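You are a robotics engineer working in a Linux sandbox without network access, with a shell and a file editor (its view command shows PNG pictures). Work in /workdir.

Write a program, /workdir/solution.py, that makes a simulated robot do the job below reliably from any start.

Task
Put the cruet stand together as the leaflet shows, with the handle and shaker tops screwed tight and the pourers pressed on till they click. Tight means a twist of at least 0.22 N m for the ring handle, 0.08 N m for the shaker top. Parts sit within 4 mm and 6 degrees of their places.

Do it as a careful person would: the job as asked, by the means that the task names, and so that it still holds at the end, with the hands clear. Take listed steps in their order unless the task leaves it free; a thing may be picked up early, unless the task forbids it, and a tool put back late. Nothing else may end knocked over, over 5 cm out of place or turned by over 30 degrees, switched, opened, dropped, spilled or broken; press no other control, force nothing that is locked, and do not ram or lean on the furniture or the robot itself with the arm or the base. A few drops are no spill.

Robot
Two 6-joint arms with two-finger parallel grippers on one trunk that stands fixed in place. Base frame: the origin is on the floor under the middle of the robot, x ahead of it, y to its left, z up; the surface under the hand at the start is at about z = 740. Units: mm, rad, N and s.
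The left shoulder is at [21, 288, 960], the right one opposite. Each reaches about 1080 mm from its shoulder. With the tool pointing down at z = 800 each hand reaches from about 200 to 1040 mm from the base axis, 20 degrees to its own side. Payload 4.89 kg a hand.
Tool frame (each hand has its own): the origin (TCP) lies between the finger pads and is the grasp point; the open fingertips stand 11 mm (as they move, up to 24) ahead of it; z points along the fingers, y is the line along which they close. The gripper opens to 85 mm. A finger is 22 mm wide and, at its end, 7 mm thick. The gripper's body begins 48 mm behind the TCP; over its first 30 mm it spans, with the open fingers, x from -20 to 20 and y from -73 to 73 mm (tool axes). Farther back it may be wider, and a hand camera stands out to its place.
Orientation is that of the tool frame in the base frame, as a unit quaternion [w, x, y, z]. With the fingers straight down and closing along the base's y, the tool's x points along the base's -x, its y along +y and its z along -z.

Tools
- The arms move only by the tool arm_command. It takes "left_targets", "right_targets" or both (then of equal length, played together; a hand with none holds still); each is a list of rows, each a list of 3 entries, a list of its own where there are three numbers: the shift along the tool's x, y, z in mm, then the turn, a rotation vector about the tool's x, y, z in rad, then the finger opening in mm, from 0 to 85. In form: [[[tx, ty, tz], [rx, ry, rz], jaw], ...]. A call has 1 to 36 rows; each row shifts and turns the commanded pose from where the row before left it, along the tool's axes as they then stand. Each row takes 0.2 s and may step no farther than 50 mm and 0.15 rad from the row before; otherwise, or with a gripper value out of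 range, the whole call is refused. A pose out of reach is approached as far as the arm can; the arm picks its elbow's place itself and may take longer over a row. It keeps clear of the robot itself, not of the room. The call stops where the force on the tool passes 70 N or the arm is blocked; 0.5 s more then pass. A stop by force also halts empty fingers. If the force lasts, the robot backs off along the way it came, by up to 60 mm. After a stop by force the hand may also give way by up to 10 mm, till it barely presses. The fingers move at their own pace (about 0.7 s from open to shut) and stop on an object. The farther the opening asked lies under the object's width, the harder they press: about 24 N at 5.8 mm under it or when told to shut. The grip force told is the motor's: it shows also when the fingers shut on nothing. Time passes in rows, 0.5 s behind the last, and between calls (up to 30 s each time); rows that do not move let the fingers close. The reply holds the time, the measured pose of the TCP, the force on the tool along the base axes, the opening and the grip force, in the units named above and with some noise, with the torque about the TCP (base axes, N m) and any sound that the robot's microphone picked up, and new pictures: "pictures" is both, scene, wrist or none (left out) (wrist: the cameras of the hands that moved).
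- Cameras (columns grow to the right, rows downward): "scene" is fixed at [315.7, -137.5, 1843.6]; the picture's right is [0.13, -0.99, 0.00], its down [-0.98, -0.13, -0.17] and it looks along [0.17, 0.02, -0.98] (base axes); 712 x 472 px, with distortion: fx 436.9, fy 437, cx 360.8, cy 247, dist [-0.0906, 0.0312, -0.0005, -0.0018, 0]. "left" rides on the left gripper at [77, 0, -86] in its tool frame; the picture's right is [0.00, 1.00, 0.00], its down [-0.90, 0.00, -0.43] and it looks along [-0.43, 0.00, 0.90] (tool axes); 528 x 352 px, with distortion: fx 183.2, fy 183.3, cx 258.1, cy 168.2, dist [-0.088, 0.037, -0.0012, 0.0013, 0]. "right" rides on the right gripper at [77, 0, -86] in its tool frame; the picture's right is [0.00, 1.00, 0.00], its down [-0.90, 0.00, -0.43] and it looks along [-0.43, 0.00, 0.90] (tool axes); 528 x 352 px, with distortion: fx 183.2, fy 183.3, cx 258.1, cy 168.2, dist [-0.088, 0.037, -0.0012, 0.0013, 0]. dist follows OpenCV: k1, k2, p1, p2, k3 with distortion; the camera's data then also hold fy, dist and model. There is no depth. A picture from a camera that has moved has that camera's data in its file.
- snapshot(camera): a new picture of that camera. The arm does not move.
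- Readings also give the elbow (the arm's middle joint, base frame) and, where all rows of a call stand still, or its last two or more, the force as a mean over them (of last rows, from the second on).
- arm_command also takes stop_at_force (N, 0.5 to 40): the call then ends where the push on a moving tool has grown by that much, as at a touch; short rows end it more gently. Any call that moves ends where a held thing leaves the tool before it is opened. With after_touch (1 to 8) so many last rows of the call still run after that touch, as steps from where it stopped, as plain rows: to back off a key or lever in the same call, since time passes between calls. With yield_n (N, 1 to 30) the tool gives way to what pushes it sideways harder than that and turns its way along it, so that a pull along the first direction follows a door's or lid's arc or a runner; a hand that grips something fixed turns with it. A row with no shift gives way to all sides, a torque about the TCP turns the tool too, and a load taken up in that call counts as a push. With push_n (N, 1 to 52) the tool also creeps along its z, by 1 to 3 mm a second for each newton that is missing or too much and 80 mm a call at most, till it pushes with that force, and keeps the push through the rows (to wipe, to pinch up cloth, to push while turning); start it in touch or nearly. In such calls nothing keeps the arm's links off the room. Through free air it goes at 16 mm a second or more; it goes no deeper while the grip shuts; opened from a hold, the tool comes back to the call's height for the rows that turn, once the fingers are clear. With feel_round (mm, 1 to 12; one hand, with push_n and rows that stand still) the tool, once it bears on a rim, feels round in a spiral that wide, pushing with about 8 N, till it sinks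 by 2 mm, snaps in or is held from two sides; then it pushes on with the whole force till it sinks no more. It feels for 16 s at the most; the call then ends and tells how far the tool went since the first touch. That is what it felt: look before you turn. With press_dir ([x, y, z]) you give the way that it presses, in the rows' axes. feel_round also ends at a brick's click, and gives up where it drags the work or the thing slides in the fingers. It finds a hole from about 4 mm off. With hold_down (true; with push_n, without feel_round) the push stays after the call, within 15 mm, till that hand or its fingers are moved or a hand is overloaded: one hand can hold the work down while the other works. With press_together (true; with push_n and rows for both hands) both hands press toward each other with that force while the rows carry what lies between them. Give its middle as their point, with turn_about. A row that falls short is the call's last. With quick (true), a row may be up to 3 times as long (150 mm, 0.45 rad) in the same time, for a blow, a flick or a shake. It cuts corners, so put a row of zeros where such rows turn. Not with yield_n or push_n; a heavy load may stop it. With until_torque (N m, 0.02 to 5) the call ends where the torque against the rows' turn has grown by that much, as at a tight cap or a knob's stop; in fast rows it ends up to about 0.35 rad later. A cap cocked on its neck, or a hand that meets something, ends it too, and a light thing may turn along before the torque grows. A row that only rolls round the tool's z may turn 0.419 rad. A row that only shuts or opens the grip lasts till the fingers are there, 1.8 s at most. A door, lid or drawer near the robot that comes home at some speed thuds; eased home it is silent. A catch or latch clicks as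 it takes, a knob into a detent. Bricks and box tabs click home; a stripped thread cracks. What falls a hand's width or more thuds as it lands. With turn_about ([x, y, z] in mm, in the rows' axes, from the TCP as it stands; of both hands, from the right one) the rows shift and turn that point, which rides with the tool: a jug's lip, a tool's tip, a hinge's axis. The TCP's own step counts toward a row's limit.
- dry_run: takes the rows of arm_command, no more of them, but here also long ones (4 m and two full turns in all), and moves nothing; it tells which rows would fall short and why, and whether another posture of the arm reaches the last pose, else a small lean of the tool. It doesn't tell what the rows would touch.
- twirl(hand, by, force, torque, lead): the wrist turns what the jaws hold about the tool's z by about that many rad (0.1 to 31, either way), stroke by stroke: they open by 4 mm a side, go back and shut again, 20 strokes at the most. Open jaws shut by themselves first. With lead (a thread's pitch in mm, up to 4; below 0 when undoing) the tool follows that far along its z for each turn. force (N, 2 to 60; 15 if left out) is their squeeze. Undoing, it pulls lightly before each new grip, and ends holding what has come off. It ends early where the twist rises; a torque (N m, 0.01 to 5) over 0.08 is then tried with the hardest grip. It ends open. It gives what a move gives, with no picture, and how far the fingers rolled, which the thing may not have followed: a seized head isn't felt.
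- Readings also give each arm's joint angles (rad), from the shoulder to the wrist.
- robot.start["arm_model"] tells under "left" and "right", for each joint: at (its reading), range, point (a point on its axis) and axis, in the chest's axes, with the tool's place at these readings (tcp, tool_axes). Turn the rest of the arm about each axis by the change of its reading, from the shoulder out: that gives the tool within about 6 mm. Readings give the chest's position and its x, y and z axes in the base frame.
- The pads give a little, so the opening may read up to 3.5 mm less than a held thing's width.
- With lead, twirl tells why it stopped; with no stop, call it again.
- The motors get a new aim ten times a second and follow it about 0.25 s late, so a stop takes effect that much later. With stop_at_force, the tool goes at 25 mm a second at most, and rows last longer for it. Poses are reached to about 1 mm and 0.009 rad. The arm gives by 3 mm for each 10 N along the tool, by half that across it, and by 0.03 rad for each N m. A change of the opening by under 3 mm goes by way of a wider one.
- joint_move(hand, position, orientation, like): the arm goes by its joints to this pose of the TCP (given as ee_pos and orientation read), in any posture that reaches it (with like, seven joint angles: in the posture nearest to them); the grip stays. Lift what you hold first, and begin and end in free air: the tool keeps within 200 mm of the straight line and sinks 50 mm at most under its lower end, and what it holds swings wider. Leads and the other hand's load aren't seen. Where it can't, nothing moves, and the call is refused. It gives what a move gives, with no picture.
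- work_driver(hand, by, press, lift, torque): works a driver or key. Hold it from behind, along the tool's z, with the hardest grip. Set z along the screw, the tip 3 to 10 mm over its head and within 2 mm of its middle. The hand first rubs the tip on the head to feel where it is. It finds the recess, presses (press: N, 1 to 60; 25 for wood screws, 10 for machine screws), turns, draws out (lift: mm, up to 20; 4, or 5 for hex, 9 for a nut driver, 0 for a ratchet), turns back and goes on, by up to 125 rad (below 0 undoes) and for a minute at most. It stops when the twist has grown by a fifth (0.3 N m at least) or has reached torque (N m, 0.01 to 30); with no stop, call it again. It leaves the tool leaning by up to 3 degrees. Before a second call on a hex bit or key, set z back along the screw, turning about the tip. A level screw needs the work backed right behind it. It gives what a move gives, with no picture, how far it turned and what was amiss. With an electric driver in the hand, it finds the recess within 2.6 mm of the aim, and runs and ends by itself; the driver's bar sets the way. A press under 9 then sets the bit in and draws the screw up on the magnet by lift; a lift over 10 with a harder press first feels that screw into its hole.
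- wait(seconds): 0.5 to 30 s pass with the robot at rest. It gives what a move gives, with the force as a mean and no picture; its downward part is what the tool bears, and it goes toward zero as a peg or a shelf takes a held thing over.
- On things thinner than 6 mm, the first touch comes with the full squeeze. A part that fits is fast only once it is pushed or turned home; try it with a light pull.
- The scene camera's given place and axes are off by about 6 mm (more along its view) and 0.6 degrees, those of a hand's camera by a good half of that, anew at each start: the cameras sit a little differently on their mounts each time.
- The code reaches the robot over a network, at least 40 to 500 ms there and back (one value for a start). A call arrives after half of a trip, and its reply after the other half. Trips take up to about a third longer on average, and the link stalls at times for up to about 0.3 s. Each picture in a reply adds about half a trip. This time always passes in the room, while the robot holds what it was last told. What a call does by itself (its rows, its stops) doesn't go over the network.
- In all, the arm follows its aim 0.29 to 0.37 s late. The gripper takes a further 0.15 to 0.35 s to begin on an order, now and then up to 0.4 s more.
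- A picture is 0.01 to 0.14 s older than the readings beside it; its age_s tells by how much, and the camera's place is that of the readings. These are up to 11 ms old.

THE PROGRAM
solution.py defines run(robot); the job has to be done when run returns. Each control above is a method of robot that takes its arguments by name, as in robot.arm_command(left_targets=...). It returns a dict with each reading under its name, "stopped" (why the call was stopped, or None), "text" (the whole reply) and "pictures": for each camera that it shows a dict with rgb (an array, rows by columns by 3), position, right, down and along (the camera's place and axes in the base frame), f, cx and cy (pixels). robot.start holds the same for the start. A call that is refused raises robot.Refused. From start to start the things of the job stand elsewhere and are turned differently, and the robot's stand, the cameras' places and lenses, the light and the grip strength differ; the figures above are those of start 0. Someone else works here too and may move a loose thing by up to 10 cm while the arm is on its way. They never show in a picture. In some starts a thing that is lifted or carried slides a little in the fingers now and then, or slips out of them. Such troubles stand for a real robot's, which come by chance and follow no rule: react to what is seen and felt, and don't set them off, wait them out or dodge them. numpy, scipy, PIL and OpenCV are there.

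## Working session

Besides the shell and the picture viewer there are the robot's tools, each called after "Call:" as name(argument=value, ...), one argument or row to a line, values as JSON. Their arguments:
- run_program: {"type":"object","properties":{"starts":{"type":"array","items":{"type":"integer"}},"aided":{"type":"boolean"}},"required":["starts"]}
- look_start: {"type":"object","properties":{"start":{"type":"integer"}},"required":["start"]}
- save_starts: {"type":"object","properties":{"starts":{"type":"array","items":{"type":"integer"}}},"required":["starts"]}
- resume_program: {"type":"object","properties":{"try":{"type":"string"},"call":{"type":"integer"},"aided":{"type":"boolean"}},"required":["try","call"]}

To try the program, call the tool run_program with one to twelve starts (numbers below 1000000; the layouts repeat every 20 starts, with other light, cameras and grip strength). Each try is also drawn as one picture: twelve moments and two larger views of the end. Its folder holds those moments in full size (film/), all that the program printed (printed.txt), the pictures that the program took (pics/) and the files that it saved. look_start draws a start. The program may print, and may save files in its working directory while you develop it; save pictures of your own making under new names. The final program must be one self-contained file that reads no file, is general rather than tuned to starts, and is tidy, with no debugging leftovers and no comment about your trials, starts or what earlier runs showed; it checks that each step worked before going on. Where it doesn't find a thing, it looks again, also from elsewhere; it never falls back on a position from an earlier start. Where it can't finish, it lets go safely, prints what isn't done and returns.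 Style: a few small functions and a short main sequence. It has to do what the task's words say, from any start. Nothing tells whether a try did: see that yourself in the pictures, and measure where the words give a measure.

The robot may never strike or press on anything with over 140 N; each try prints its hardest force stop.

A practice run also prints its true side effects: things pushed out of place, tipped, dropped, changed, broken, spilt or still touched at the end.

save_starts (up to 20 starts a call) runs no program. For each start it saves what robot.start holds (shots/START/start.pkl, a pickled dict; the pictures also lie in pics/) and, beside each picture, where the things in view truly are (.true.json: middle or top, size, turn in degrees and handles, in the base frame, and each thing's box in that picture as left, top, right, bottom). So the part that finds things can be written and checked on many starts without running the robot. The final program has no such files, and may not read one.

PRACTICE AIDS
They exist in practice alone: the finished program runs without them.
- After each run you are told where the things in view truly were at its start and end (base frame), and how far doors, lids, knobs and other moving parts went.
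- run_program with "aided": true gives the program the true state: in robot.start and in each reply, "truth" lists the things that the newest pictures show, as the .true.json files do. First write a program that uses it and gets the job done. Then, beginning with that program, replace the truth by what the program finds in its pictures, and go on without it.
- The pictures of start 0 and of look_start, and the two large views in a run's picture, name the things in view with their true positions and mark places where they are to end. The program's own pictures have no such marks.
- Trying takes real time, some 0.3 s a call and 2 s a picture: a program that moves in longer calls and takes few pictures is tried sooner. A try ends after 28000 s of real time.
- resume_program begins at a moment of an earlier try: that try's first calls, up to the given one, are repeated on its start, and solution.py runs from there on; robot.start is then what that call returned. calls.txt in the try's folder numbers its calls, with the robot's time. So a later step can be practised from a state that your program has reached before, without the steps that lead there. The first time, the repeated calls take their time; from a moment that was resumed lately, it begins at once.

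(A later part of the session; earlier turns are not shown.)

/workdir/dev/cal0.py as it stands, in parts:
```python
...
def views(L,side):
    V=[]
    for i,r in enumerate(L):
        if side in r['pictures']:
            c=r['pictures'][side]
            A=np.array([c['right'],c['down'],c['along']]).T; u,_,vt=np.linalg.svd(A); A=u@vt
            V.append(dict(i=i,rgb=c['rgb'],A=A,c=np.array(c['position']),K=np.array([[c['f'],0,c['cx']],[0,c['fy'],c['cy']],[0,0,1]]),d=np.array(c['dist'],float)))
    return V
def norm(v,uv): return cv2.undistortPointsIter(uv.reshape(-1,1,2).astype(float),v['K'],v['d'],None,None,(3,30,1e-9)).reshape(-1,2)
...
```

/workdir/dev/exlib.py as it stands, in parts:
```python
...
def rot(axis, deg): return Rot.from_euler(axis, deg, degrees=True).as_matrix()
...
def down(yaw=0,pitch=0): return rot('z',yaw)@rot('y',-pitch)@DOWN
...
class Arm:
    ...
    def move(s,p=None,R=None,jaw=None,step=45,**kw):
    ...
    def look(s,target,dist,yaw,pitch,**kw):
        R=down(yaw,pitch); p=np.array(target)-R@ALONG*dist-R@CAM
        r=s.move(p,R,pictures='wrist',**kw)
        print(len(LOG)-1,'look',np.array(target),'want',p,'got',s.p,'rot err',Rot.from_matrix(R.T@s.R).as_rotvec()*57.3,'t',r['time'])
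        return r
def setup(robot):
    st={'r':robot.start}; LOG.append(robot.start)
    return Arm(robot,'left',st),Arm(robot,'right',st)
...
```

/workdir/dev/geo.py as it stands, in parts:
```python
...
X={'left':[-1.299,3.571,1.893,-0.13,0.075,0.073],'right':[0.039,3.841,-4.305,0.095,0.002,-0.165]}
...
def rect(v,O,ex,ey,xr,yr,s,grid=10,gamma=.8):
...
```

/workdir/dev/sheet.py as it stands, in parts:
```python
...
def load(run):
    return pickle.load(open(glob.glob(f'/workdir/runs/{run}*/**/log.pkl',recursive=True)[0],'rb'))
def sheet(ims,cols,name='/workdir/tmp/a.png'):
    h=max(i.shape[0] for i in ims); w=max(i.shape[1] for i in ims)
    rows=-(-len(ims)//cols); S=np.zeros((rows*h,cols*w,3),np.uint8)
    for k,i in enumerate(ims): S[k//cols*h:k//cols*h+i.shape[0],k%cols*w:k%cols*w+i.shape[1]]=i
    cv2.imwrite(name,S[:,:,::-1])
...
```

View /workdir/tmp/a.png

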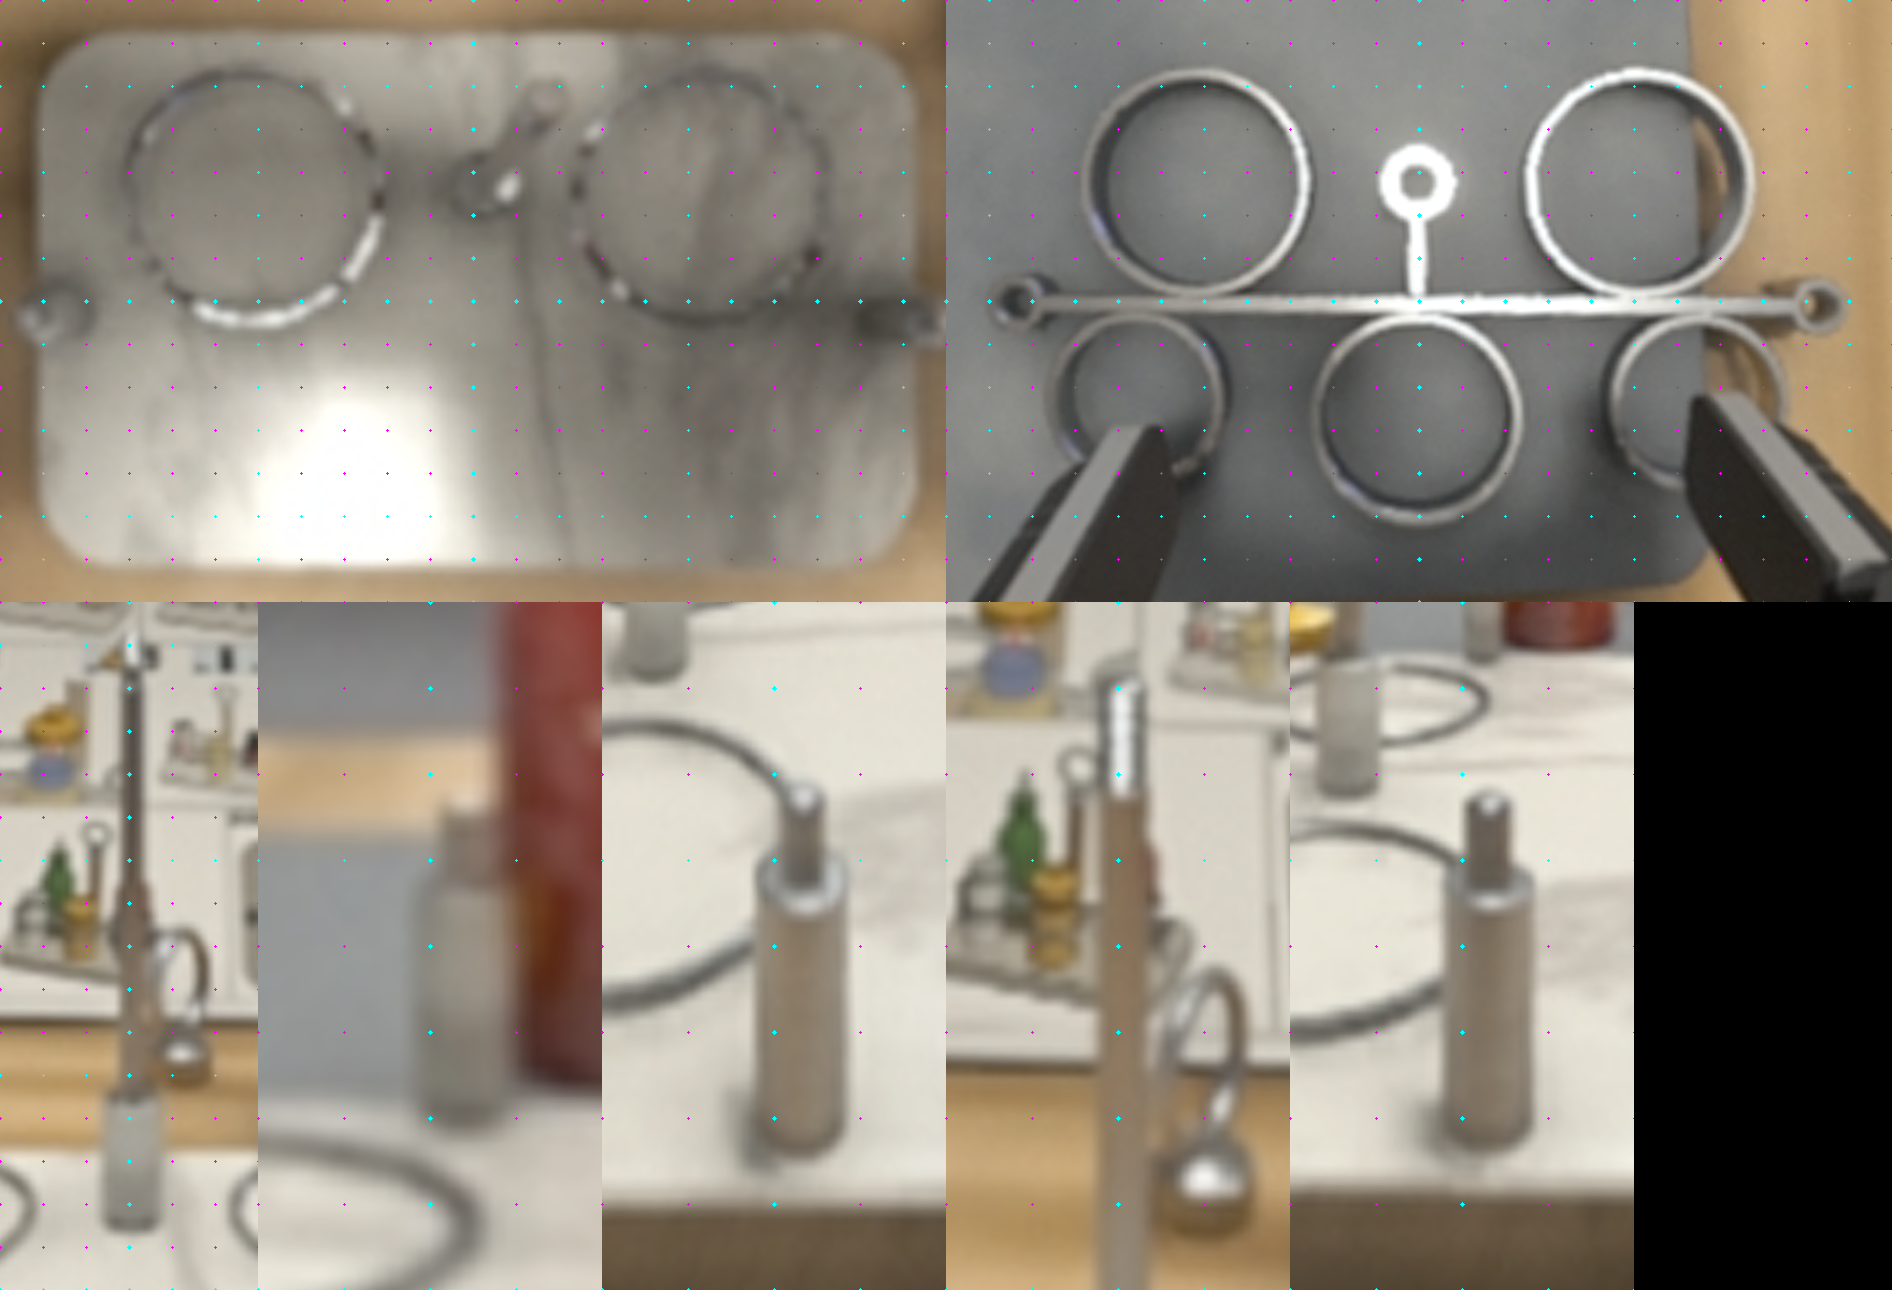

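```bash
cd /workdir; cat > tmp/k.py <<'E'
import sys; sys.path.insert(0,'dev')
from geo import *
L=load('003')
def fk(m,q):
    R=np.eye(3); t=np.zeros(3)
    for a,p,d in zip(m['axis'],m['point'],np.array(q)-m['at']):
        Ri=Rot.from_rotvec(np.array(a)*d).as_matrix(); p=np.array(p)
        t=t+R@(p-Ri@p); R=R@Ri
    return R@m['tcp']+t+[0,0,960], R@np.array(m['tool_axes']).T
for r in L[::2]:
    for s in ('left','right'):
        if s in r['pictures']:
            q=r[s+'_orientation']; R=Rot.from_quat([*q[1:],q[0]]).as_matrix(); c=r['pictures'][s]
            A=np.array([c['right'],c['down'],c['along']]).T
            p,Rk=fk(L[0]['arm_model'][s],r[s+'_joint angles'])
            print(s[0],R.T@(c['position']-r[s+'_ee_pos']),R.T@A[:,2],'fk',p-r[s+'_ee_pos'],Rot.from_matrix(R.T@Rk).as_rotvec()*57.3,r[s+'_joint angles'])
E
python3 tmp/k.py; cat runs/003_start0/calls.txt | sed -n '1,3p;58,66p'
```

```text
l [ 76.4  -0.7 -85.6] [-0.431  0.     0.902] fk [-0.445  0.022 -0.167] [-0.004 -0.004  0.008] [0.288, 0.131, 0.0, 1.583, 1.714, 1.571, 0.288]
r [ 77.    0.3 -86.1] [-0.43   0.     0.903] fk [-0.062 -0.122 -0.302] [0.011 0.002 0.   ] [-0.145, -0.08, 0.0, 1.967, 1.887, 1.571, -0.145]
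l [ 76.873  -0.702 -85.465] [-0.43  -0.001  0.903] fk [ 0.769 -0.152  0.324] [ 0.047 -0.102 -0.02 ] [0.401, 0.532, 0.0, 2.464, 3.567, 1.796, 0.337]
l [ 76.304  -0.724 -85.402] [-0.431 -0.     0.902] fk [ 0.151 -0.599  0.894] [ 0.017 -0.136  0.122] [0.166, 0.696, 0.0, 1.279, 1.977, 1.573, 0.168]
l [ 76.655  -0.851 -85.74 ] [-0.43   0.001  0.903] fk [-0.154 -0.509 -0.068] [ 0.048 -0.006  0.012] [-0.003, 0.487, 0.0, 2.337, 3.346, 1.569, -0.009]
l [ 77.156  -1.008 -85.599] [-0.43   0.001  0.903] fk [ 0.162 -0.604  0.364] [ 0.063 -0.039 -0.076] [0.74, 0.529, 0.0, 2.11, 3.279, 2.068, 0.571]
l [ 75.792   0.176 -86.152] [-0.43   0.001  0.903] fk [ 0.207 -0.012  0.24 ] [-0.104  0.036  0.099] [0.59, 0.696, 0.0, 1.124, 1.618, 1.859, -0.949]
l [ 77.007  -0.491 -86.031] [-0.43  -0.     0.903] fk [0.087 0.082 0.226] [0.054 0.016 0.075] [0.62, 0.576, 0.0, 1.902, 3.25, 2.03, 0.429]
l [ 76.161  -0.628 -85.689] [-0.431 -0.001  0.902] fk [-0.599 -0.237 -0.453] [0.105 0.052 0.087] [0.342, 1.225, 0.0, 0.072, 1.155, 1.443, -0.077]
r [ 76.823   0.376 -85.966] [-0.43   0.002  0.903] fk [0.115 0.288 0.119] [-0.061  0.004 -0.153] [-0.595, -0.787, 0.0, 2.763, 2.585, 1.206, -0.478]
r [ 76.574   0.077 -86.076] [-0.431 -0.     0.903] fk [-0.1    0.062 -0.293] [ 0.039 -0.046  0.032] [-0.524, 0.049, 0.0, 2.463, 2.325, 1.271, -2.121]
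r [ 76.826   0.479 -86.   ] [-0.43   0.     0.903] fk [-0.47  -0.245 -0.255] [-0.029  0.071  0.013] [0.257, 0.45, 0.0, 1.833, 1.941, 1.482, 0.244]
r [ 77.014   0.378 -85.931] [-0.431 -0.     0.902] fk [-0.546 -0.121 -0.176] [ 0.026 -0.014  0.009] [-0.199, 0.545, 0.0, 1.77, 1.97, 1.639, -0.185]
r [ 76.542   0.316 -86.233] [-0.431  0.001  0.902] fk [-0.276 -0.326 -0.124] [-0.027  0.013  0.071] [0.113, 0.522, 0.0, 2.492, 3.616, 1.632, 0.093]
r [ 76.399   0.176 -85.902] [-0.43  -0.002  0.903] fk [-0.34   0.195 -0.298] [ 0.036 -0.019  0.056] [-0.269, 0.386, 0.0, 2.087, 2.159, 0.738, -1.983]
r [ 76.328   0.304 -85.913] [-0.43  -0.001  0.903] fk [-0.367 -0.23  -0.665] [ 0.009 -0.014  0.119] [-0.028, 0.646, 0.0, 1.77, 2.396, 0.96, -1.6]
r [ 76.805   0.184 -86.088] [-0.431  0.001  0.902] fk [-0.264  0.332 -0.315] [-0.099 -0.028  0.021] [-0.159, 0.749, 0.0, 1.817, 3.295, 1.466, -0.115]
r [ 76.383   0.507 -85.939] [-0.431 -0.     0.903] fk [-0.029 -0.024 -0.329] [-0.025  0.072  0.09 ] [0.033, 0.756, 0.0, 1.738, 3.281, 1.593, 0.023]
r [ 76.953   0.582 -86.469] [-0.429  0.     0.903] fk [ 0.346 -0.446  0.546] [-0.051  0.015  0.134] [0.253, 0.955, 0.0, 0.993, 1.778, 1.531, 0.244]
r [ 76.543   0.804 -86.293] [-0.431  0.001  0.902] fk [-0.271 -0.313  0.073] [ 0.036 -0.002  0.058] [0.473, 0.469, 0.0, 1.545, 2.012, 1.566, 0.468]
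r [ 77.298   0.303 -86.168] [-0.43  -0.001  0.903] fk [-0.024 -0.127  0.329] [ 0.004  0.013 -0.028] [0.503, 0.539, 0.0, 1.433, 1.974, 1.574, 1.548]
1 1.6 s arm_command
2 2.7 s arm_command
3 3.6 s arm_command
58 107.6 s arm_command
59 109.4 s arm_command
60 113.4 s arm_command
61 116.7 s arm_command
62 117.9 s arm_command
63 119.8 s arm_command
64 120.9 s arm_command
65 121.9 s arm_command
66 124.4 s arm_command
```

```bash
cd /workdir; cat > tmp/k2.py <<'E'
import sys; sys.path.insert(0,'dev')
from geo import *
V=[]
for run in ('002','003'):
    L=load(run)
    for v in views(L,'left'):
        if v['i']==0 and run=='003': continue
        r=L[v['i']]
        M=np.array([[0,1,0],[-0.9026,0,-0.4305],[-0.4305,0,0.9026]]).T
        Rt=v['A']@M.T
        v['alt']=np.array(r['left_ee_pos'])+Rt@[76.5,-.6,-85.7]-v['c']
        V.append(v)
med=np.max([v['rgb'].max(2) for v in V],0); mask=cv2.erode((med>90).astype(np.uint8),np.ones((11,11)))
sift=cv2.SIFT_create(contrastThreshold=0.015,enable_precise_upscale=True)
for v in V:
    kp,de=sift.detectAndCompute(cv2.cvtColor(v['rgb'],7),mask); v['uv']=np.array([k.pt for k in kp]); v['de']=de; v['sz']=np.array([k.size for k in kp])
M=[]
for a in range(len(V)):
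    for b in range(a):
        for m,n in cv2.BFMatcher().knnMatch(V[a]['de'],V[b]['de'],k=2):
            if m.distance<0.65*n.distance and V[a]['sz'][m.queryIdx]<5: M.append([a,b,*V[a]['uv'][m.queryIdx],*V[b]['uv'][m.trainIdx]])
M=np.array(M); a=M[:,0].astype(int); b=M[:,1].astype(int)
As=np.array([v['A'] for v in V]); cs=np.array([v['c'] for v in V]); alt=np.array([v['alt'] for v in V])
na_=np.c_[norm(V[0],M[:,2:4]),np.ones(len(M))]; nb_=np.c_[norm(V[0],M[:,4:6]),np.ones(len(M))]
def res(x,mode):
    dR=Rot.from_rotvec(x[3:6]/57.3).as_matrix(); A=As@dR; c=cs+As@x[:3]
    if mode==1: c=c+alt*x[6]
    if mode>=2: c=c+x[6:6+3*len(V)].reshape(-1,3)
    if mode==3: A=A@Rot.from_rotvec(x[6+3*len(V):].reshape(-1,3)/57.3/10).as_matrix()
    ra=np.einsum('nij,nj->ni',A[a],na_); rb=np.einsum('nij,nj->ni',A[b],nb_)
    ra/=np.linalg.norm(ra,axis=1)[:,None]; rb/=np.linalg.norm(rb,axis=1)[:,None]
    t=c[b]-c[a]; na=np.cross(t,ra); nb=np.cross(t,rb)
    e=(na*rb).sum(1)/np.sqrt((na**2).sum(1)+(nb**2).sum(1))*183
    return np.r_[e,x[6:]*.3] if mode>=2 else e
for mode,n in ((0,0),(1,1),(2,3*len(V)),(3,6*len(V))):
    x=np.r_[X['left'],np.zeros(n)]
    x=least_squares(res,x,args=(mode,),loss='cauchy',f_scale=.3,max_nfev=15).x
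    e=res(x,mode)[:len(M)]; ok=abs(e)<1
    print(mode,x[:7],np.median(abs(e[ok])),ok.sum())
    if mode==2:
        for i,v in enumerate(V): print(v['i'],(ok&((a==i)|(b==i))).sum(),x[6+3*i:9+3*i],alt[i])
E
python3 tmp/k2.py
```

```text
0 [-1.367  3.572  1.891 -0.129  0.078  0.071] 0.11218630109393105 5910
1 [-1.195  3.551  1.634 -0.133  0.084  0.079  0.407] 0.11123550866038305 5909
2 [-1.113  3.955  1.864 -0.097  0.018  0.132  0.03 ] 0.08894719301419038 5911
0 298 [0.03  0.357 0.243] [-0.131  0.051  0.074]
1 1329 [-0.072 -0.473  0.302] [0.139 0.096 0.291]
2 837 [ 0.025 -0.311 -0.132] [0.229 0.098 0.158]
3 1365 [-0.1   -0.347 -0.024] [-0.109  0.305  0.342]
4 953 [-0.034 -0.563 -0.077] [0.225 0.137 0.174]
5 1283 [-0.372 -0.082 -0.119] [0.161 0.573 0.259]
6 892 [-0.25  -0.56  -0.246] [-0.102  0.229 -0.154]
7 180 [0.319 0.047 0.058] [-0.161  0.343  0.113]
8 186 [-0.752 -0.089  0.604] [ 0.44   0.883 -0.109]
9 330 [ 0.468  0.066 -0.191] [-0.588  0.171 -0.032]
10 54 [-0.628  0.418  0.207] [-0.013  0.408  0.081]
11 47 [-0.153 -0.075 -0.358] [ 0.352  0.883 -0.302]
12 7 [ 0.437  0.305 -0.504] [0.437 1.117 0.09 ]
13 39 [ 0.07   0.34  -0.159] [-0.101  0.432  0.167]
1 3 [ 0.752 -0.018 -0.056] [-0.178  0.255  0.11 ]
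2 278 [-0.065  0.399  0.369] [0.192 0.203 0.498]
3 773 [-0.218 -0.115  0.249] [0.181 0.49  0.654]
4 446 [-0.182 -0.098  0.042] [-0.263  0.175  0.241]
5 12 [-0.229  0.105  0.117] [-0.758  0.656  0.197]
6 211 [0.121 0.15  0.2  ] [0.171 0.117 0.094]
7 99 [ 0.157 -0.3    0.337] [-1.034  0.244  0.441]
8 401 [0.133 0.132 0.509] [0.391 0.352 0.546]
9 147 [-0.184  0.271 -0.101] [-0.992  0.496  0.382]
10 357 [ 0.619  0.169 -0.074] [-0.818  0.807 -0.176]
11 87 [-0.042  0.331  0.209] [-1.105  0.606  0.614]
12 647 [ 0.011 -0.16   0.225] [ 0.576 -0.078  0.262]
13 63 [ 0.864 -0.612 -1.115] [-0.806  0.306  0.344]
14 485 [ 0.085 -0.077 -0.463] [-0.269  0.285  0.02 ]
15 13 [-0.414  0.626 -0.788] [-0.914  0.754  0.375]
3 [-1.146  3.653  1.637 -0.177  0.056  0.099 -0.322] 0.09100514389786503 5942
```

```bash
cd /workdir; cat > dev/rec.py <<'E'


# ---- development only: record every reply
import pickle as _pk, time as _tm, traceback as _tb
class _Rec:
    def __init__(s, robot):
        s._r = robot; s.start = robot.start; s.Refused = robot.Refused; s.log = [('start', {}, robot.start)]
    def __getattr__(s, name):
        f = getattr(s._r, name)
        def g(**kw):
            r = f(**kw); s.log.append((name, kw, r)); return r
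        return g
_run = run
def run(robot):
    rec = _Rec(robot); t0 = _tm.time(); globals()['REC'] = rec
    try:
        _run(rec)
    finally:
        _pk.dump(rec.log, open('log.pkl', 'wb')); _pk.dump(globals().get('DUMP'), open('dump.pkl', 'wb'))
        print('real %.0f s, cpu %.0f s, %d calls' % (_tm.time() - t0, _tm.process_time(), len(rec.log)))
E
cat > dev/ex3.py <<'E'
SURVEY=[(460,400,0,-10),(460,130,0,-10),(620,130,20,-10),(620,400,0,-10),(780,400,40,5),(780,200,0,5),(740,130,70,20),(740,20,-40,10),(720,60,0,40)]
def run(robot):
    L,A=setup(robot)
    for H,s in ((L,1),(A,-1)): H.move([420,400*s,1080],down())
    for H,s in ((L,1),(A,-1)):
        for x,d,yaw,pitch in SURVEY:
            want=np.array([x,60+s*d,965]); H.move(want,down(-s*yaw,pitch),pictures='wrist')
            if np.linalg.norm(H.p-want)>6: print('short',want,H.p)
        H.move([420,400*s,1080],down())
    robot.snapshot(camera='scene')
E
cat dev/exlib.py dev/ex3.py dev/rec.py > solution.py
```

```text
(no output)
```

Call:
run_program(
  starts=[0,2,3,9,14,18],
)

```text
start 0: the program ran to its end; ended at 53 s after 23 calls; force stops 0; side effects: none; picture: runs/004_start0/film.png
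truly, at the start (base frame, mm): marble cruet base middle [609.0, -6.0, 816.0], turned -90.0 degrees; ring gallery middle [603.0, 288.0, 754.0], turned 177.0 degrees; wooden stem middle [771.0, 168.0, 791.0], turned -90.0 degrees; cork coaster middle [483.0, 10.0, 744.0], turned 8.0 degrees; green oil cruet middle [891.0, -266.0, 791.0], turned -26.0 degrees; cork coaster middle [492.0, 157.0, 744.0], turned 7.0 degrees; red vinegar cruet middle [577.0, -169.0, 800.0], turned -162.0 degrees; white salt shaker middle [848.0, -380.0, 775.0], turned -67.0 degrees; black pepper shaker middle [748.0, -89.0, 757.0], turned -179.0 degrees; yellow mustard pot middle [430.0, -390.0, 767.0], turned -39.0 degrees; blue pot liner middle [473.0, -143.0, 772.0], turned -89.0 degrees; yellow pot lid middle [679.0, -156.0, 763.0], turned -118.0 degrees; ring handle middle [780.0, -23.0, 768.0], turned 148.0 degrees; green pourer middle [710.0, -76.0, 760.0], turned -115.0 degrees; red pourer middle [566.0, -408.0, 760.0], turned 43.0 degrees; shaker top middle [531.0, -249.0, 756.0], turned -18.0 degrees
truly, at the end (base frame, mm): marble cruet base middle [609.0, -6.0, 816.0], turned -90.0 degrees; ring gallery middle [603.0, 288.0, 754.0], turned 177.0 degrees; wooden stem middle [771.0, 168.0, 791.0], turned -90.0 degrees; cork coaster middle [483.0, 10.0, 744.0], turned 8.0 degrees; green oil cruet middle [891.0, -266.0, 791.0], turned -26.0 degrees; cork coaster middle [492.0, 157.0, 744.0], turned 7.0 degrees; red vinegar cruet middle [577.0, -169.0, 800.0], turned -162.0 degrees; white salt shaker middle [848.0, -380.0, 775.0], turned -67.0 degrees; black pepper shaker middle [748.0, -89.0, 757.0], turned -179.0 degrees; yellow mustard pot middle [430.0, -390.0, 767.0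], turned -39.0 degrees; blue pot liner middle [473.0, -143.0, 772.0], turned -89.0 degrees; yellow pot lid middle [679.0, -156.0, 763.0], turned -118.0 degrees; ring handle middle [780.0, -23.0, 768.0], turned 148.0 degrees; green pourer middle [710.0, -76.0, 760.0], turned -115.0 degrees; red pourer middle [566.0, -408.0, 760.0], turned 43.0 degrees; shaker top middle [531.0, -249.0, 756.0], turned -18.0 degrees
real 40 s, cpu 1 s, 24 calls

start 2: the program ran to its end; ended at 49 s after 23 calls; force stops 0; side effects: none; picture: runs/004_start2/film.png
truly, at the start (base frame, mm): marble cruet base middle [586.0, 50.0, 816.0], turned -90.0 degrees; ring gallery middle [576.0, 423.0, 753.0], turned -141.0 degrees; wooden stem middle [722.0, 214.0, 791.0], turned -91.0 degrees; cork coaster middle [420.0, 54.0, 744.0], turned 128.0 degrees; green oil cruet middle [539.0, -303.0, 800.0], turned 3.0 degrees; cork coaster middle [636.0, 228.0, 753.0], turned -102.0 degrees; red vinegar cruet middle [644.0, -234.0, 800.0], turned -180.0 degrees; white salt shaker middle [723.0, -65.0, 778.0], turned 156.0 degrees; black pepper shaker middle [387.0, -127.0, 775.0], turned -85.0 degrees; yellow mustard pot middle [374.0, -37.0, 767.0], turned -155.0 degrees; blue pot liner middle [712.0, -23.0, 772.0], turned -175.0 degrees; yellow pot lid middle [737.0, 69.0, 754.0], turned -29.0 degrees; ring handle middle [403.0, 214.0, 768.0], turned 36.0 degrees; green pourer middle [428.0, -266.0, 760.0], turned -133.0 degrees; red pourer middle [561.0, -162.0, 769.0], turned 95.0 degrees; shaker top middle [888.0, -279.0, 747.0], turned -34.0 degrees
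truly, at the end (base frame, mm): marble cruet base middle [586.0, 50.0, 816.0], turned -90.0 degrees; ring gallery middle [576.0, 423.0, 753.0], turned -141.0 degrees; wooden stem middle [722.0, 214.0, 791.0], turned -91.0 degrees; cork coaster middle [420.0, 54.0, 744.0], turned 128.0 degrees; green oil cruet middle [539.0, -303.0, 800.0], turned 3.0 degrees; cork coaster middle [636.0, 228.0, 753.0], turned -102.0 degrees; red vinegar cruet middle [644.0, -234.0, 800.0], turned -180.0 degrees; white salt shaker middle [723.0, -65.0, 778.0], turned 156.0 degrees; black pepper shaker middle [387.0, -127.0, 775.0], turned -85.0 degrees; yellow mustard pot middle [374.0, -37.0, 767.0], turned -155.0 degrees; blue pot liner middle [712.0, -23.0, 772.0], turned -175.0 degrees; yellow pot lid middle [737.0, 69.0, 754.0], turned -29.0 degrees; ring handle middle [403.0, 214.0, 768.0], turned 36.0 degrees; green pourer middle [428.0, -266.0, 760.0], turned -133.0 degrees; red pourer middle [561.0, -162.0, 769.0], turned 95.0 degrees; shaker top middle [888.0, -279.0, 747.0], turned -34.0 degrees
short [620 460 965] [613.8 460.3 965.8]
short [ 460 -340  965] [ 464.9 -336.3  965.3]
real 36 s, cpu 1 s, 24 calls

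start 3: the program ran to its end; ended at 57 s after 23 calls; force stops 0; side effects: none; picture: runs/004_start3/film.png
truly, at the start (base frame, mm): marble cruet base middle [426.0, 184.0, 816.0], turned 165.0 degrees; ring gallery middle [562.0, 600.0, 752.0], turned -52.0 degrees; wooden stem middle [694.0, 390.0, 791.0], turned -88.0 degrees; cork coaster middle [577.0, 347.0, 752.0], turned -109.0 degrees; green oil cruet middle [687.0, 211.0, 791.0], turned -66.0 degrees; cork coaster middle [440.0, 388.0, 750.0], turned 82.0 degrees; red vinegar cruet middle [642.0, -162.0, 800.0], turned -90.0 degrees; white salt shaker middle [546.0, -162.0, 784.0], turned 101.0 degrees; black pepper shaker middle [589.0, -248.0, 775.0], turned -90.0 degrees; yellow mustard pot middle [739.0, -38.0, 776.0], turned -97.0 degrees; blue pot liner middle [672.0, 291.0, 772.0], turned -151.0 degrees; yellow pot lid middle [663.0, -65.0, 763.0], turned 58.0 degrees; ring handle middle [740.0, 285.0, 768.0], turned 155.0 degrees; green pourer middle [888.0, -41.0, 760.0], turned 11.0 degrees; red pourer middle [672.0, 85.0, 760.0], turned -116.0 degrees; shaker top middle [403.0, -58.0, 747.0], turned -137.0 degrees
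truly, at the end (base frame, mm): marble cruet base middle [426.0, 184.0, 816.0], turned 165.0 degrees; ring gallery middle [562.0, 600.0, 752.0], turned -52.0 degrees; wooden stem middle [694.0, 390.0, 791.0], turned -88.0 degrees; cork coaster middle [577.0, 347.0, 752.0], turned -109.0 degrees; green oil cruet middle [687.0, 211.0, 791.0], turned -66.0 degrees; cork coaster middle [440.0, 388.0, 750.0], turned 82.0 degrees; red vinegar cruet middle [642.0, -162.0, 800.0], turned -90.0 degrees; white salt shaker middle [546.0, -162.0, 784.0], turned 101.0 degrees; black pepper shaker middle [589.0, -248.0, 775.0], turned -90.0 degrees; yellow mustard pot middle [739.0, -38.0, 776.0], turned -97.0 degrees; blue pot liner middle [672.0, 291.0, 772.0], turned -151.0 degrees; yellow pot lid middle [663.0, -65.0, 763.0], turned 58.0 degrees; ring handle middle [740.0, 285.0, 768.0], turned 155.0 degrees; green pourer middle [888.0, -41.0, 760.0], turned 11.0 degrees; red pourer middle [672.0, 85.0, 760.0], turned -116.0 degrees; shaker top middle [403.0, -58.0, 747.0], turned -137.0 degrees
real 41 s, cpu 1 s, 24 calls

start 9: the program ran to its end; ended at 52 s after 23 calls; force stops 0; side effects: none; picture: runs/004_start9/film.png
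truly, at the start (base frame, mm): marble cruet base middle [504.0, -5.0, 816.0], turned -86.0 degrees; ring gallery middle [534.0, 401.0, 754.0], turned 35.0 degrees; wooden stem middle [723.0, 223.0, 791.0], turned -88.0 degrees; cork coaster middle [381.0, 190.0, 744.0], turned -30.0 degrees; green oil cruet middle [705.0, -140.0, 800.0], turned 103.0 degrees; cork coaster middle [689.0, -24.0, 744.0], turned 37.0 degrees; red vinegar cruet middle [827.0, -277.0, 764.0], turned 88.0 degrees; white salt shaker middle [708.0, -406.0, 775.0], turned 8.0 degrees; black pepper shaker middle [438.0, -221.0, 775.0], turned 59.0 degrees; yellow mustard pot middle [633.0, -239.0, 776.0], turned 101.0 degrees; blue pot liner middle [426.0, -159.0, 756.0], turned -91.0 degrees; yellow pot lid middle [393.0, -325.0, 754.0], turned 174.0 degrees; ring handle middle [679.0, 106.0, 768.0], turned -55.0 degrees; green pourer middle [527.0, -248.0, 769.0], turned -157.0 degrees; red pourer middle [578.0, -331.0, 769.0], turned -33.0 degrees; shaker top middle [554.0, -424.0, 747.0], turned 113.0 degrees
truly, at the end (base frame, mm): marble cruet base middle [504.0, -5.0, 816.0], turned -86.0 degrees; ring gallery middle [534.0, 401.0, 754.0], turned 35.0 degrees; wooden stem middle [723.0, 223.0, 791.0], turned -88.0 degrees; cork coaster middle [381.0, 190.0, 744.0], turned -30.0 degrees; green oil cruet middle [705.0, -140.0, 800.0], turned 103.0 degrees; cork coaster middle [689.0, -24.0, 744.0], turned 37.0 degrees; red vinegar cruet middle [827.0, -277.0, 764.0], turned 88.0 degrees; white salt shaker middle [708.0, -406.0, 775.0], turned 8.0 degrees; black pepper shaker middle [438.0, -221.0, 775.0], turned 59.0 degrees; yellow mustard pot middle [633.0, -239.0, 776.0],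 turned 101.0 degrees; blue pot liner middle [426.0, -159.0, 756.0], turned -91.0 degrees; yellow pot lid middle [393.0, -325.0, 754.0], turned 174.0 degrees; ring handle middle [679.0, 106.0, 768.0], turned -55.0 degrees; green pourer middle [527.0, -248.0, 769.0], turned -157.0 degrees; red pourer middle [578.0, -331.0, 769.0], turned -33.0 degrees; shaker top middle [554.0, -424.0, 747.0], turned 113.0 degrees
real 39 s, cpu 1 s, 24 calls

start 14: the program ran to its end; ended at 54 s after 23 calls; force stops 0; side effects: none; picture: runs/004_start14/film.png
truly, at the start (base frame, mm): marble cruet base middle [647.0, 191.0, 816.0], turned -92.0 degrees; ring gallery middle [588.0, 521.0, 754.0], turned 148.0 degrees; wooden stem middle [737.0, 377.0, 791.0], turned -88.0 degrees; cork coaster middle [481.0, 276.0, 744.0], turned -39.0 degrees; green oil cruet middle [450.0, -31.0, 791.0], turned 72.0 degrees; cork coaster middle [788.0, 468.0, 750.0], turned 131.0 degrees; red vinegar cruet middle [713.0, -236.0, 791.0], turned 139.0 degrees; white salt shaker middle [620.0, -114.0, 784.0], turned -23.0 degrees; black pepper shaker middle [762.0, 231.0, 775.0], turned 120.0 degrees; yellow mustard pot middle [781.0, -82.0, 776.0], turned 23.0 degrees; blue pot liner middle [926.0, -86.0, 772.0], turned 101.0 degrees; yellow pot lid middle [438.0, 64.0, 754.0], turned -174.0 degrees; ring handle middle [757.0, 320.0, 768.0], turned 39.0 degrees; green pourer middle [703.0, -194.0, 750.0], turned -149.0 degrees; red pourer middle [548.0, 151.0, 760.0], turned -163.0 degrees; shaker top middle [754.0, 123.0, 747.0], turned -2.0 degrees
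truly, at the end (base frame, mm): marble cruet base middle [647.0, 191.0, 816.0], turned -92.0 degrees; ring gallery middle [588.0, 521.0, 754.0], turned 148.0 degrees; wooden stem middle [737.0, 377.0, 791.0], turned -88.0 degrees; cork coaster middle [481.0, 276.0, 744.0], turned -39.0 degrees; green oil cruet middle [450.0, -31.0, 791.0], turned 72.0 degrees; cork coaster middle [788.0, 468.0, 750.0], turned 131.0 degrees; red vinegar cruet middle [713.0, -236.0, 791.0], turned 139.0 degrees; white salt shaker middle [620.0, -114.0, 784.0], turned -23.0 degrees; black pepper shaker middle [762.0, 231.0, 775.0], turned 120.0 degrees; yellow mustard pot middle [781.0, -82.0, 776.0], turned 23.0 degrees; blue pot liner middle [926.0, -86.0, 772.0], turned 101.0 degrees; yellow pot lid middle [438.0, 64.0, 754.0], turned -174.0 degrees; ring handle middle [757.0, 320.0, 768.0], turned 39.0 degrees; green pourer middle [703.0, -194.0, 750.0], turned -149.0 degrees; red pourer middle [548.0, 151.0, 760.0], turned -163.0 degrees; shaker top middle [754.0, 123.0, 747.0], turned -2.0 degrees
real 40 s, cpu 1 s, 24 calls

start 18: the program ran to its end; ended at 61 s after 23 calls; force stops 0; side effects: none; picture: runs/004_start18/film.png
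truly, at the start (base frame, mm): marble cruet base middle [754.0, 150.0, 816.0], turned -91.0 degrees; ring gallery middle [709.0, 589.0, 752.0], turned 148.0 degrees; wooden stem middle [865.0, 390.0, 791.0], turned -80.0 degrees; cork coaster middle [601.0, 87.0, 744.0], turned 78.0 degrees; green oil cruet middle [904.0, -171.0, 800.0], turned -176.0 degrees; cork coaster middle [880.0, 190.0, 744.0], turned 158.0 degrees; red vinegar cruet middle [866.0, -95.0, 800.0], turned -90.0 degrees; white salt shaker middle [862.0, 86.0, 775.0], turned 155.0 degrees; black pepper shaker middle [761.0, -63.0, 784.0], turned -170.0 degrees; yellow mustard pot middle [871.0, -259.0, 767.0], turned -143.0 degrees; blue pot liner middle [628.0, 199.0, 772.0], turned -121.0 degrees; yellow pot lid middle [797.0, -258.0, 754.0], turned 168.0 degrees; ring handle middle [589.0, 286.0, 748.0], turned -39.0 degrees; green pourer middle [460.0, 76.0, 760.0], turned 147.0 degrees; red pourer middle [568.0, -299.0, 760.0], turned 132.0 degrees; shaker top middle [764.0, -127.0, 756.0], turned -65.0 degrees
truly, at the end (base frame, mm): marble cruet base middle [754.0, 150.0, 816.0], turned -91.0 degrees; ring gallery middle [709.0, 589.0, 752.0], turned 148.0 degrees; wooden stem middle [865.0, 390.0, 791.0], turned -80.0 degrees; cork coaster middle [601.0, 87.0, 744.0], turned 78.0 degrees; green oil cruet middle [904.0, -171.0, 800.0], turned -176.0 degrees; cork coaster middle [880.0, 190.0, 744.0], turned 158.0 degrees; red vinegar cruet middle [866.0, -95.0, 800.0], turned -90.0 degrees; white salt shaker middle [862.0, 86.0, 775.0], turned 155.0 degrees; black pepper shaker middle [761.0, -63.0, 784.0], turned -170.0 degrees; yellow mustard pot middle [871.0, -259.0, 767.0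], turned -143.0 degrees; blue pot liner middle [628.0, 199.0, 772.0], turned -121.0 degrees; yellow pot lid middle [797.0, -258.0, 754.0], turned 168.0 degrees; ring handle middle [589.0, 286.0, 748.0], turned -39.0 degrees; green pourer middle [460.0, 76.0, 760.0], turned 147.0 degrees; red pourer middle [568.0, -299.0, 760.0], turned 132.0 degrees; shaker top middle [764.0, -127.0, 756.0], turned -65.0 degrees
real 40 s, cpu 1 s, 24 calls
```

```bash
cd /workdir; ls runs; tail -n3 runs/00[4-9]*/printed.txt
```

```text
002_start0
003_start0
004_start0
004_start14
004_start18
004_start2
004_start3
004_start9
==> runs/004_start0/printed.txt <==
real 40 s, cpu 1 s, 24 calls

==> runs/004_start14/printed.txt <==
real 40 s, cpu 1 s, 24 calls

==> runs/004_start18/printed.txt <==
real 40 s, cpu 1 s, 24 calls

==> runs/004_start2/printed.txt <==
short [620 460 965] [613.8 460.3 965.8]
short [ 460 -340  965] [ 464.9 -336.3  965.3]
real 36 s, cpu 1 s, 24 calls

==> runs/004_start3/printed.txt <==
real 41 s, cpu 1 s, 24 calls

==> runs/004_start9/printed.txt <==
real 39 s, cpu 1 s, 24 calls
```

```bash
cd /workdir; cat > dev/ex4.py <<'E'
def run(robot):
    L,A=setup(robot)
    L.move([420,400,1250],down())
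    A.move([650,-330,1050],down())
    Rh=down(60,90)
    A.move([760,-60,1000],Rh)
    print(A.p,A.r('joint angles'))
    for roll in (0,90):
        A.move([760,-60,1000],Rh@rot('z',roll))
        for w in (85,44,0):
            A.move(jaw=w); A.move()
            if roll==0 and w==85:
                L.look(A.p-A.R[:,2]*50,300,-30,-20)
            else: robot.snapshot(camera='left')
            print(roll,w,A.r('opening'),A.r('finger_force'))
    L.move([420,400,1250],down()); L.move([420,400,1080])
    A.move([650,-330,1050],Rh); A.move([450,-260,950],down())
    for w in (85,60,44,30,18,5):
        A.move([400,-250,775],jaw=w); A.move(); A.move()
        A.move([400,-250,745],stop_at_force=4)
        print(w,A.r('opening'),A.p,A.r('force'))
    A.move([400,-250,900])
    for f in (40,):
        A.move([640,-280,900]); A.move([640,-280,785]);A.move([640,-280,755],stop_at_force=4); print('mat',A.p,A.r('force'))
    A.move([640,-280,950])
E
cat dev/exlib.py dev/ex4.py dev/rec.py > solution.py
```

```text
(no output)
```

Call:
run_program(
  starts=[0],
)

```text
start 0: the program ran to its end; ended at 82 s after 56 calls; force stops 1, the hardest at 70 N; side effects: none; picture: runs/005_start0/film.png
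truly, at the start (base frame, mm): marble cruet base middle [609.0, -6.0, 816.0], turned -90.0 degrees; ring gallery middle [603.0, 288.0, 754.0], turned 177.0 degrees; wooden stem middle [771.0, 168.0, 791.0], turned -90.0 degrees; cork coaster middle [483.0, 10.0, 744.0], turned 8.0 degrees; green oil cruet middle [891.0, -266.0, 791.0], turned -26.0 degrees; cork coaster middle [492.0, 157.0, 744.0], turned 7.0 degrees; red vinegar cruet middle [577.0, -169.0, 800.0], turned -162.0 degrees; white salt shaker middle [848.0, -380.0, 775.0], turned -67.0 degrees; black pepper shaker middle [748.0, -89.0, 757.0], turned -179.0 degrees; yellow mustard pot middle [430.0, -390.0, 767.0], turned -39.0 degrees; blue pot liner middle [473.0, -143.0, 772.0], turned -89.0 degrees; yellow pot lid middle [679.0, -156.0, 763.0], turned -118.0 degrees; ring handle middle [780.0, -23.0, 768.0], turned 148.0 degrees; green pourer middle [710.0, -76.0, 760.0], turned -115.0 degrees; red pourer middle [566.0, -408.0, 760.0], turned 43.0 degrees; shaker top middle [531.0, -249.0, 756.0], turned -18.0 degrees
truly, at the end (base frame, mm): marble cruet base middle [609.0, -6.0, 816.0], turned -90.0 degrees; ring gallery middle [603.0, 288.0, 754.0], turned 177.0 degrees; wooden stem middle [771.0, 168.0, 791.0], turned -90.0 degrees; cork coaster middle [483.0, 10.0, 744.0], turned 8.0 degrees; green oil cruet middle [891.0, -266.0, 791.0], turned -26.0 degrees; cork coaster middle [492.0, 157.0, 744.0], turned 7.0 degrees; red vinegar cruet middle [577.0, -169.0, 800.0], turned -161.0 degrees; white salt shaker middle [848.0, -380.0, 775.0], turned -67.0 degrees; black pepper shaker middle [748.0, -89.0, 757.0], turned -179.0 degrees; yellow mustard pot middle [430.0, -390.0, 767.0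], turned -39.0 degrees; blue pot liner middle [473.0, -143.0, 772.0], turned -89.0 degrees; yellow pot lid middle [679.0, -156.0, 763.0], turned -118.0 degrees; ring handle middle [780.0, -23.0, 768.0], turned 148.0 degrees; green pourer middle [710.0, -76.0, 760.0], turned -115.0 degrees; red pourer middle [566.0, -408.0, 760.0], turned 43.0 degrees; shaker top middle [531.0, -249.0, 756.0], turned -18.0 degrees
[ 760.8  -59.5 1000.2] [0.028, 0.941, 0.0, 1.541, 4.054, 0.553, -0.002]
1 look [ 734.69 -103.99  999.27] want [ 746.98 -111.09 1190.75] got [ 643.6   47.6 1209.6] rot err [ 1.65 -6.25 -9.48] t 13.4
0 85 85.3 0.0
0 44 44.0 0.1
0 0 0.2 17.9
90 85 85.2 0.1
90 44 44.1 0.1
90 0 0.1 19.1
  stopped: stopped in row 1 (right hand): the force on the tool changed by as much as was asked; the commanded pose now lies on the row's line, as far along as the tool got
85 85.1 [ 399.8 -250.5  751. ] [0.6, 0.2, 0.1]
  stopped: stopped in row 1 (right hand): the force on the tool changed by as much as was asked; the commanded pose now lies on the row's line, as far along as the tool got
60 59.8 [ 399.8 -249.8  759. ] [-0.7, 0.0, 1.5]
  stopped: stopped in row 1 (right hand): the force on the tool passed its limit at 70 N (the readings are from after the stop); the commanded pose is now the measured one
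44 44.2 [ 399.8 -250.5  762. ] [-2.6, -0.3, 3.3]
  stopped: stopped in row 1 (right hand): the force on the tool changed by as much as was asked; the commanded pose now lies on the row's line, as far along as the tool got
30 30.1 [ 399.9 -250.9  763.5] [0.1, 1.2, 0.5]
  stopped: stopped in row 1 (right hand): the force on the tool changed by as much as was asked; the commanded pose now lies on the row's line, as far along as the tool got
18 17.9 [ 399.4 -249.4  763.9] [0.1, 0.0, -0.1]
  stopped: stopped in row 1 (right hand): the force on the tool changed by as much as was asked; the commanded pose now lies on the row's line, as far along as the tool got
5 4.2 [ 400.3 -250.2  764.2] [0.5, -0.3, 0.0]
  stopped: stopped in row 1 (right hand): the force on the tool changed by as much as was asked; the commanded pose now lies on the row's line, as far along as the tool got
mat [ 640.1 -280.1  773.1] [0.3, 0.2, 0.5]
real 43 s, cpu 1 s, 57 calls
```

```bash
cd /workdir; python3 -c "
import sys; sys.path.insert(0,'dev')
from geo import *
L=load('005'); ims=[]
for n,kw,r in L[1:]:
    if 'left' in r.get('pictures',{}):
        v=views([r],'left')[0]; x=np.array(X['left']); v['c']=v['c']+v['A']@x[:3]; v['A']=v['A']@Rot.from_rotvec(x[3:]/57.3).as_matrix()
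        if 'right_orientation' in r: last=r
        q=last['right_orientation']; R=Rot.from_quat([*q[1:],q[0]]).as_matrix(); p=np.array(last['right_ee_pos'])
        e=R[:,1] if abs(R[2,1])<.5 else R[:,0]
        ims.append(rect(v,p,e,-R[:,2],(-110,110),(-30,170),2.6,gamma=.5))
        print(R.T@(v['c']-p))
    elif 'right_orientation' in r: last=r
sheet(ims,3)
"
```

```text
[-310.817  201.659   23.13 ]
[-310.636  202.328   23.757]
[-310.636  202.328   23.757]
[204.857 309.362  25.087]
[204.858 309.361  25.087]
[204.858 309.361  25.087]
```

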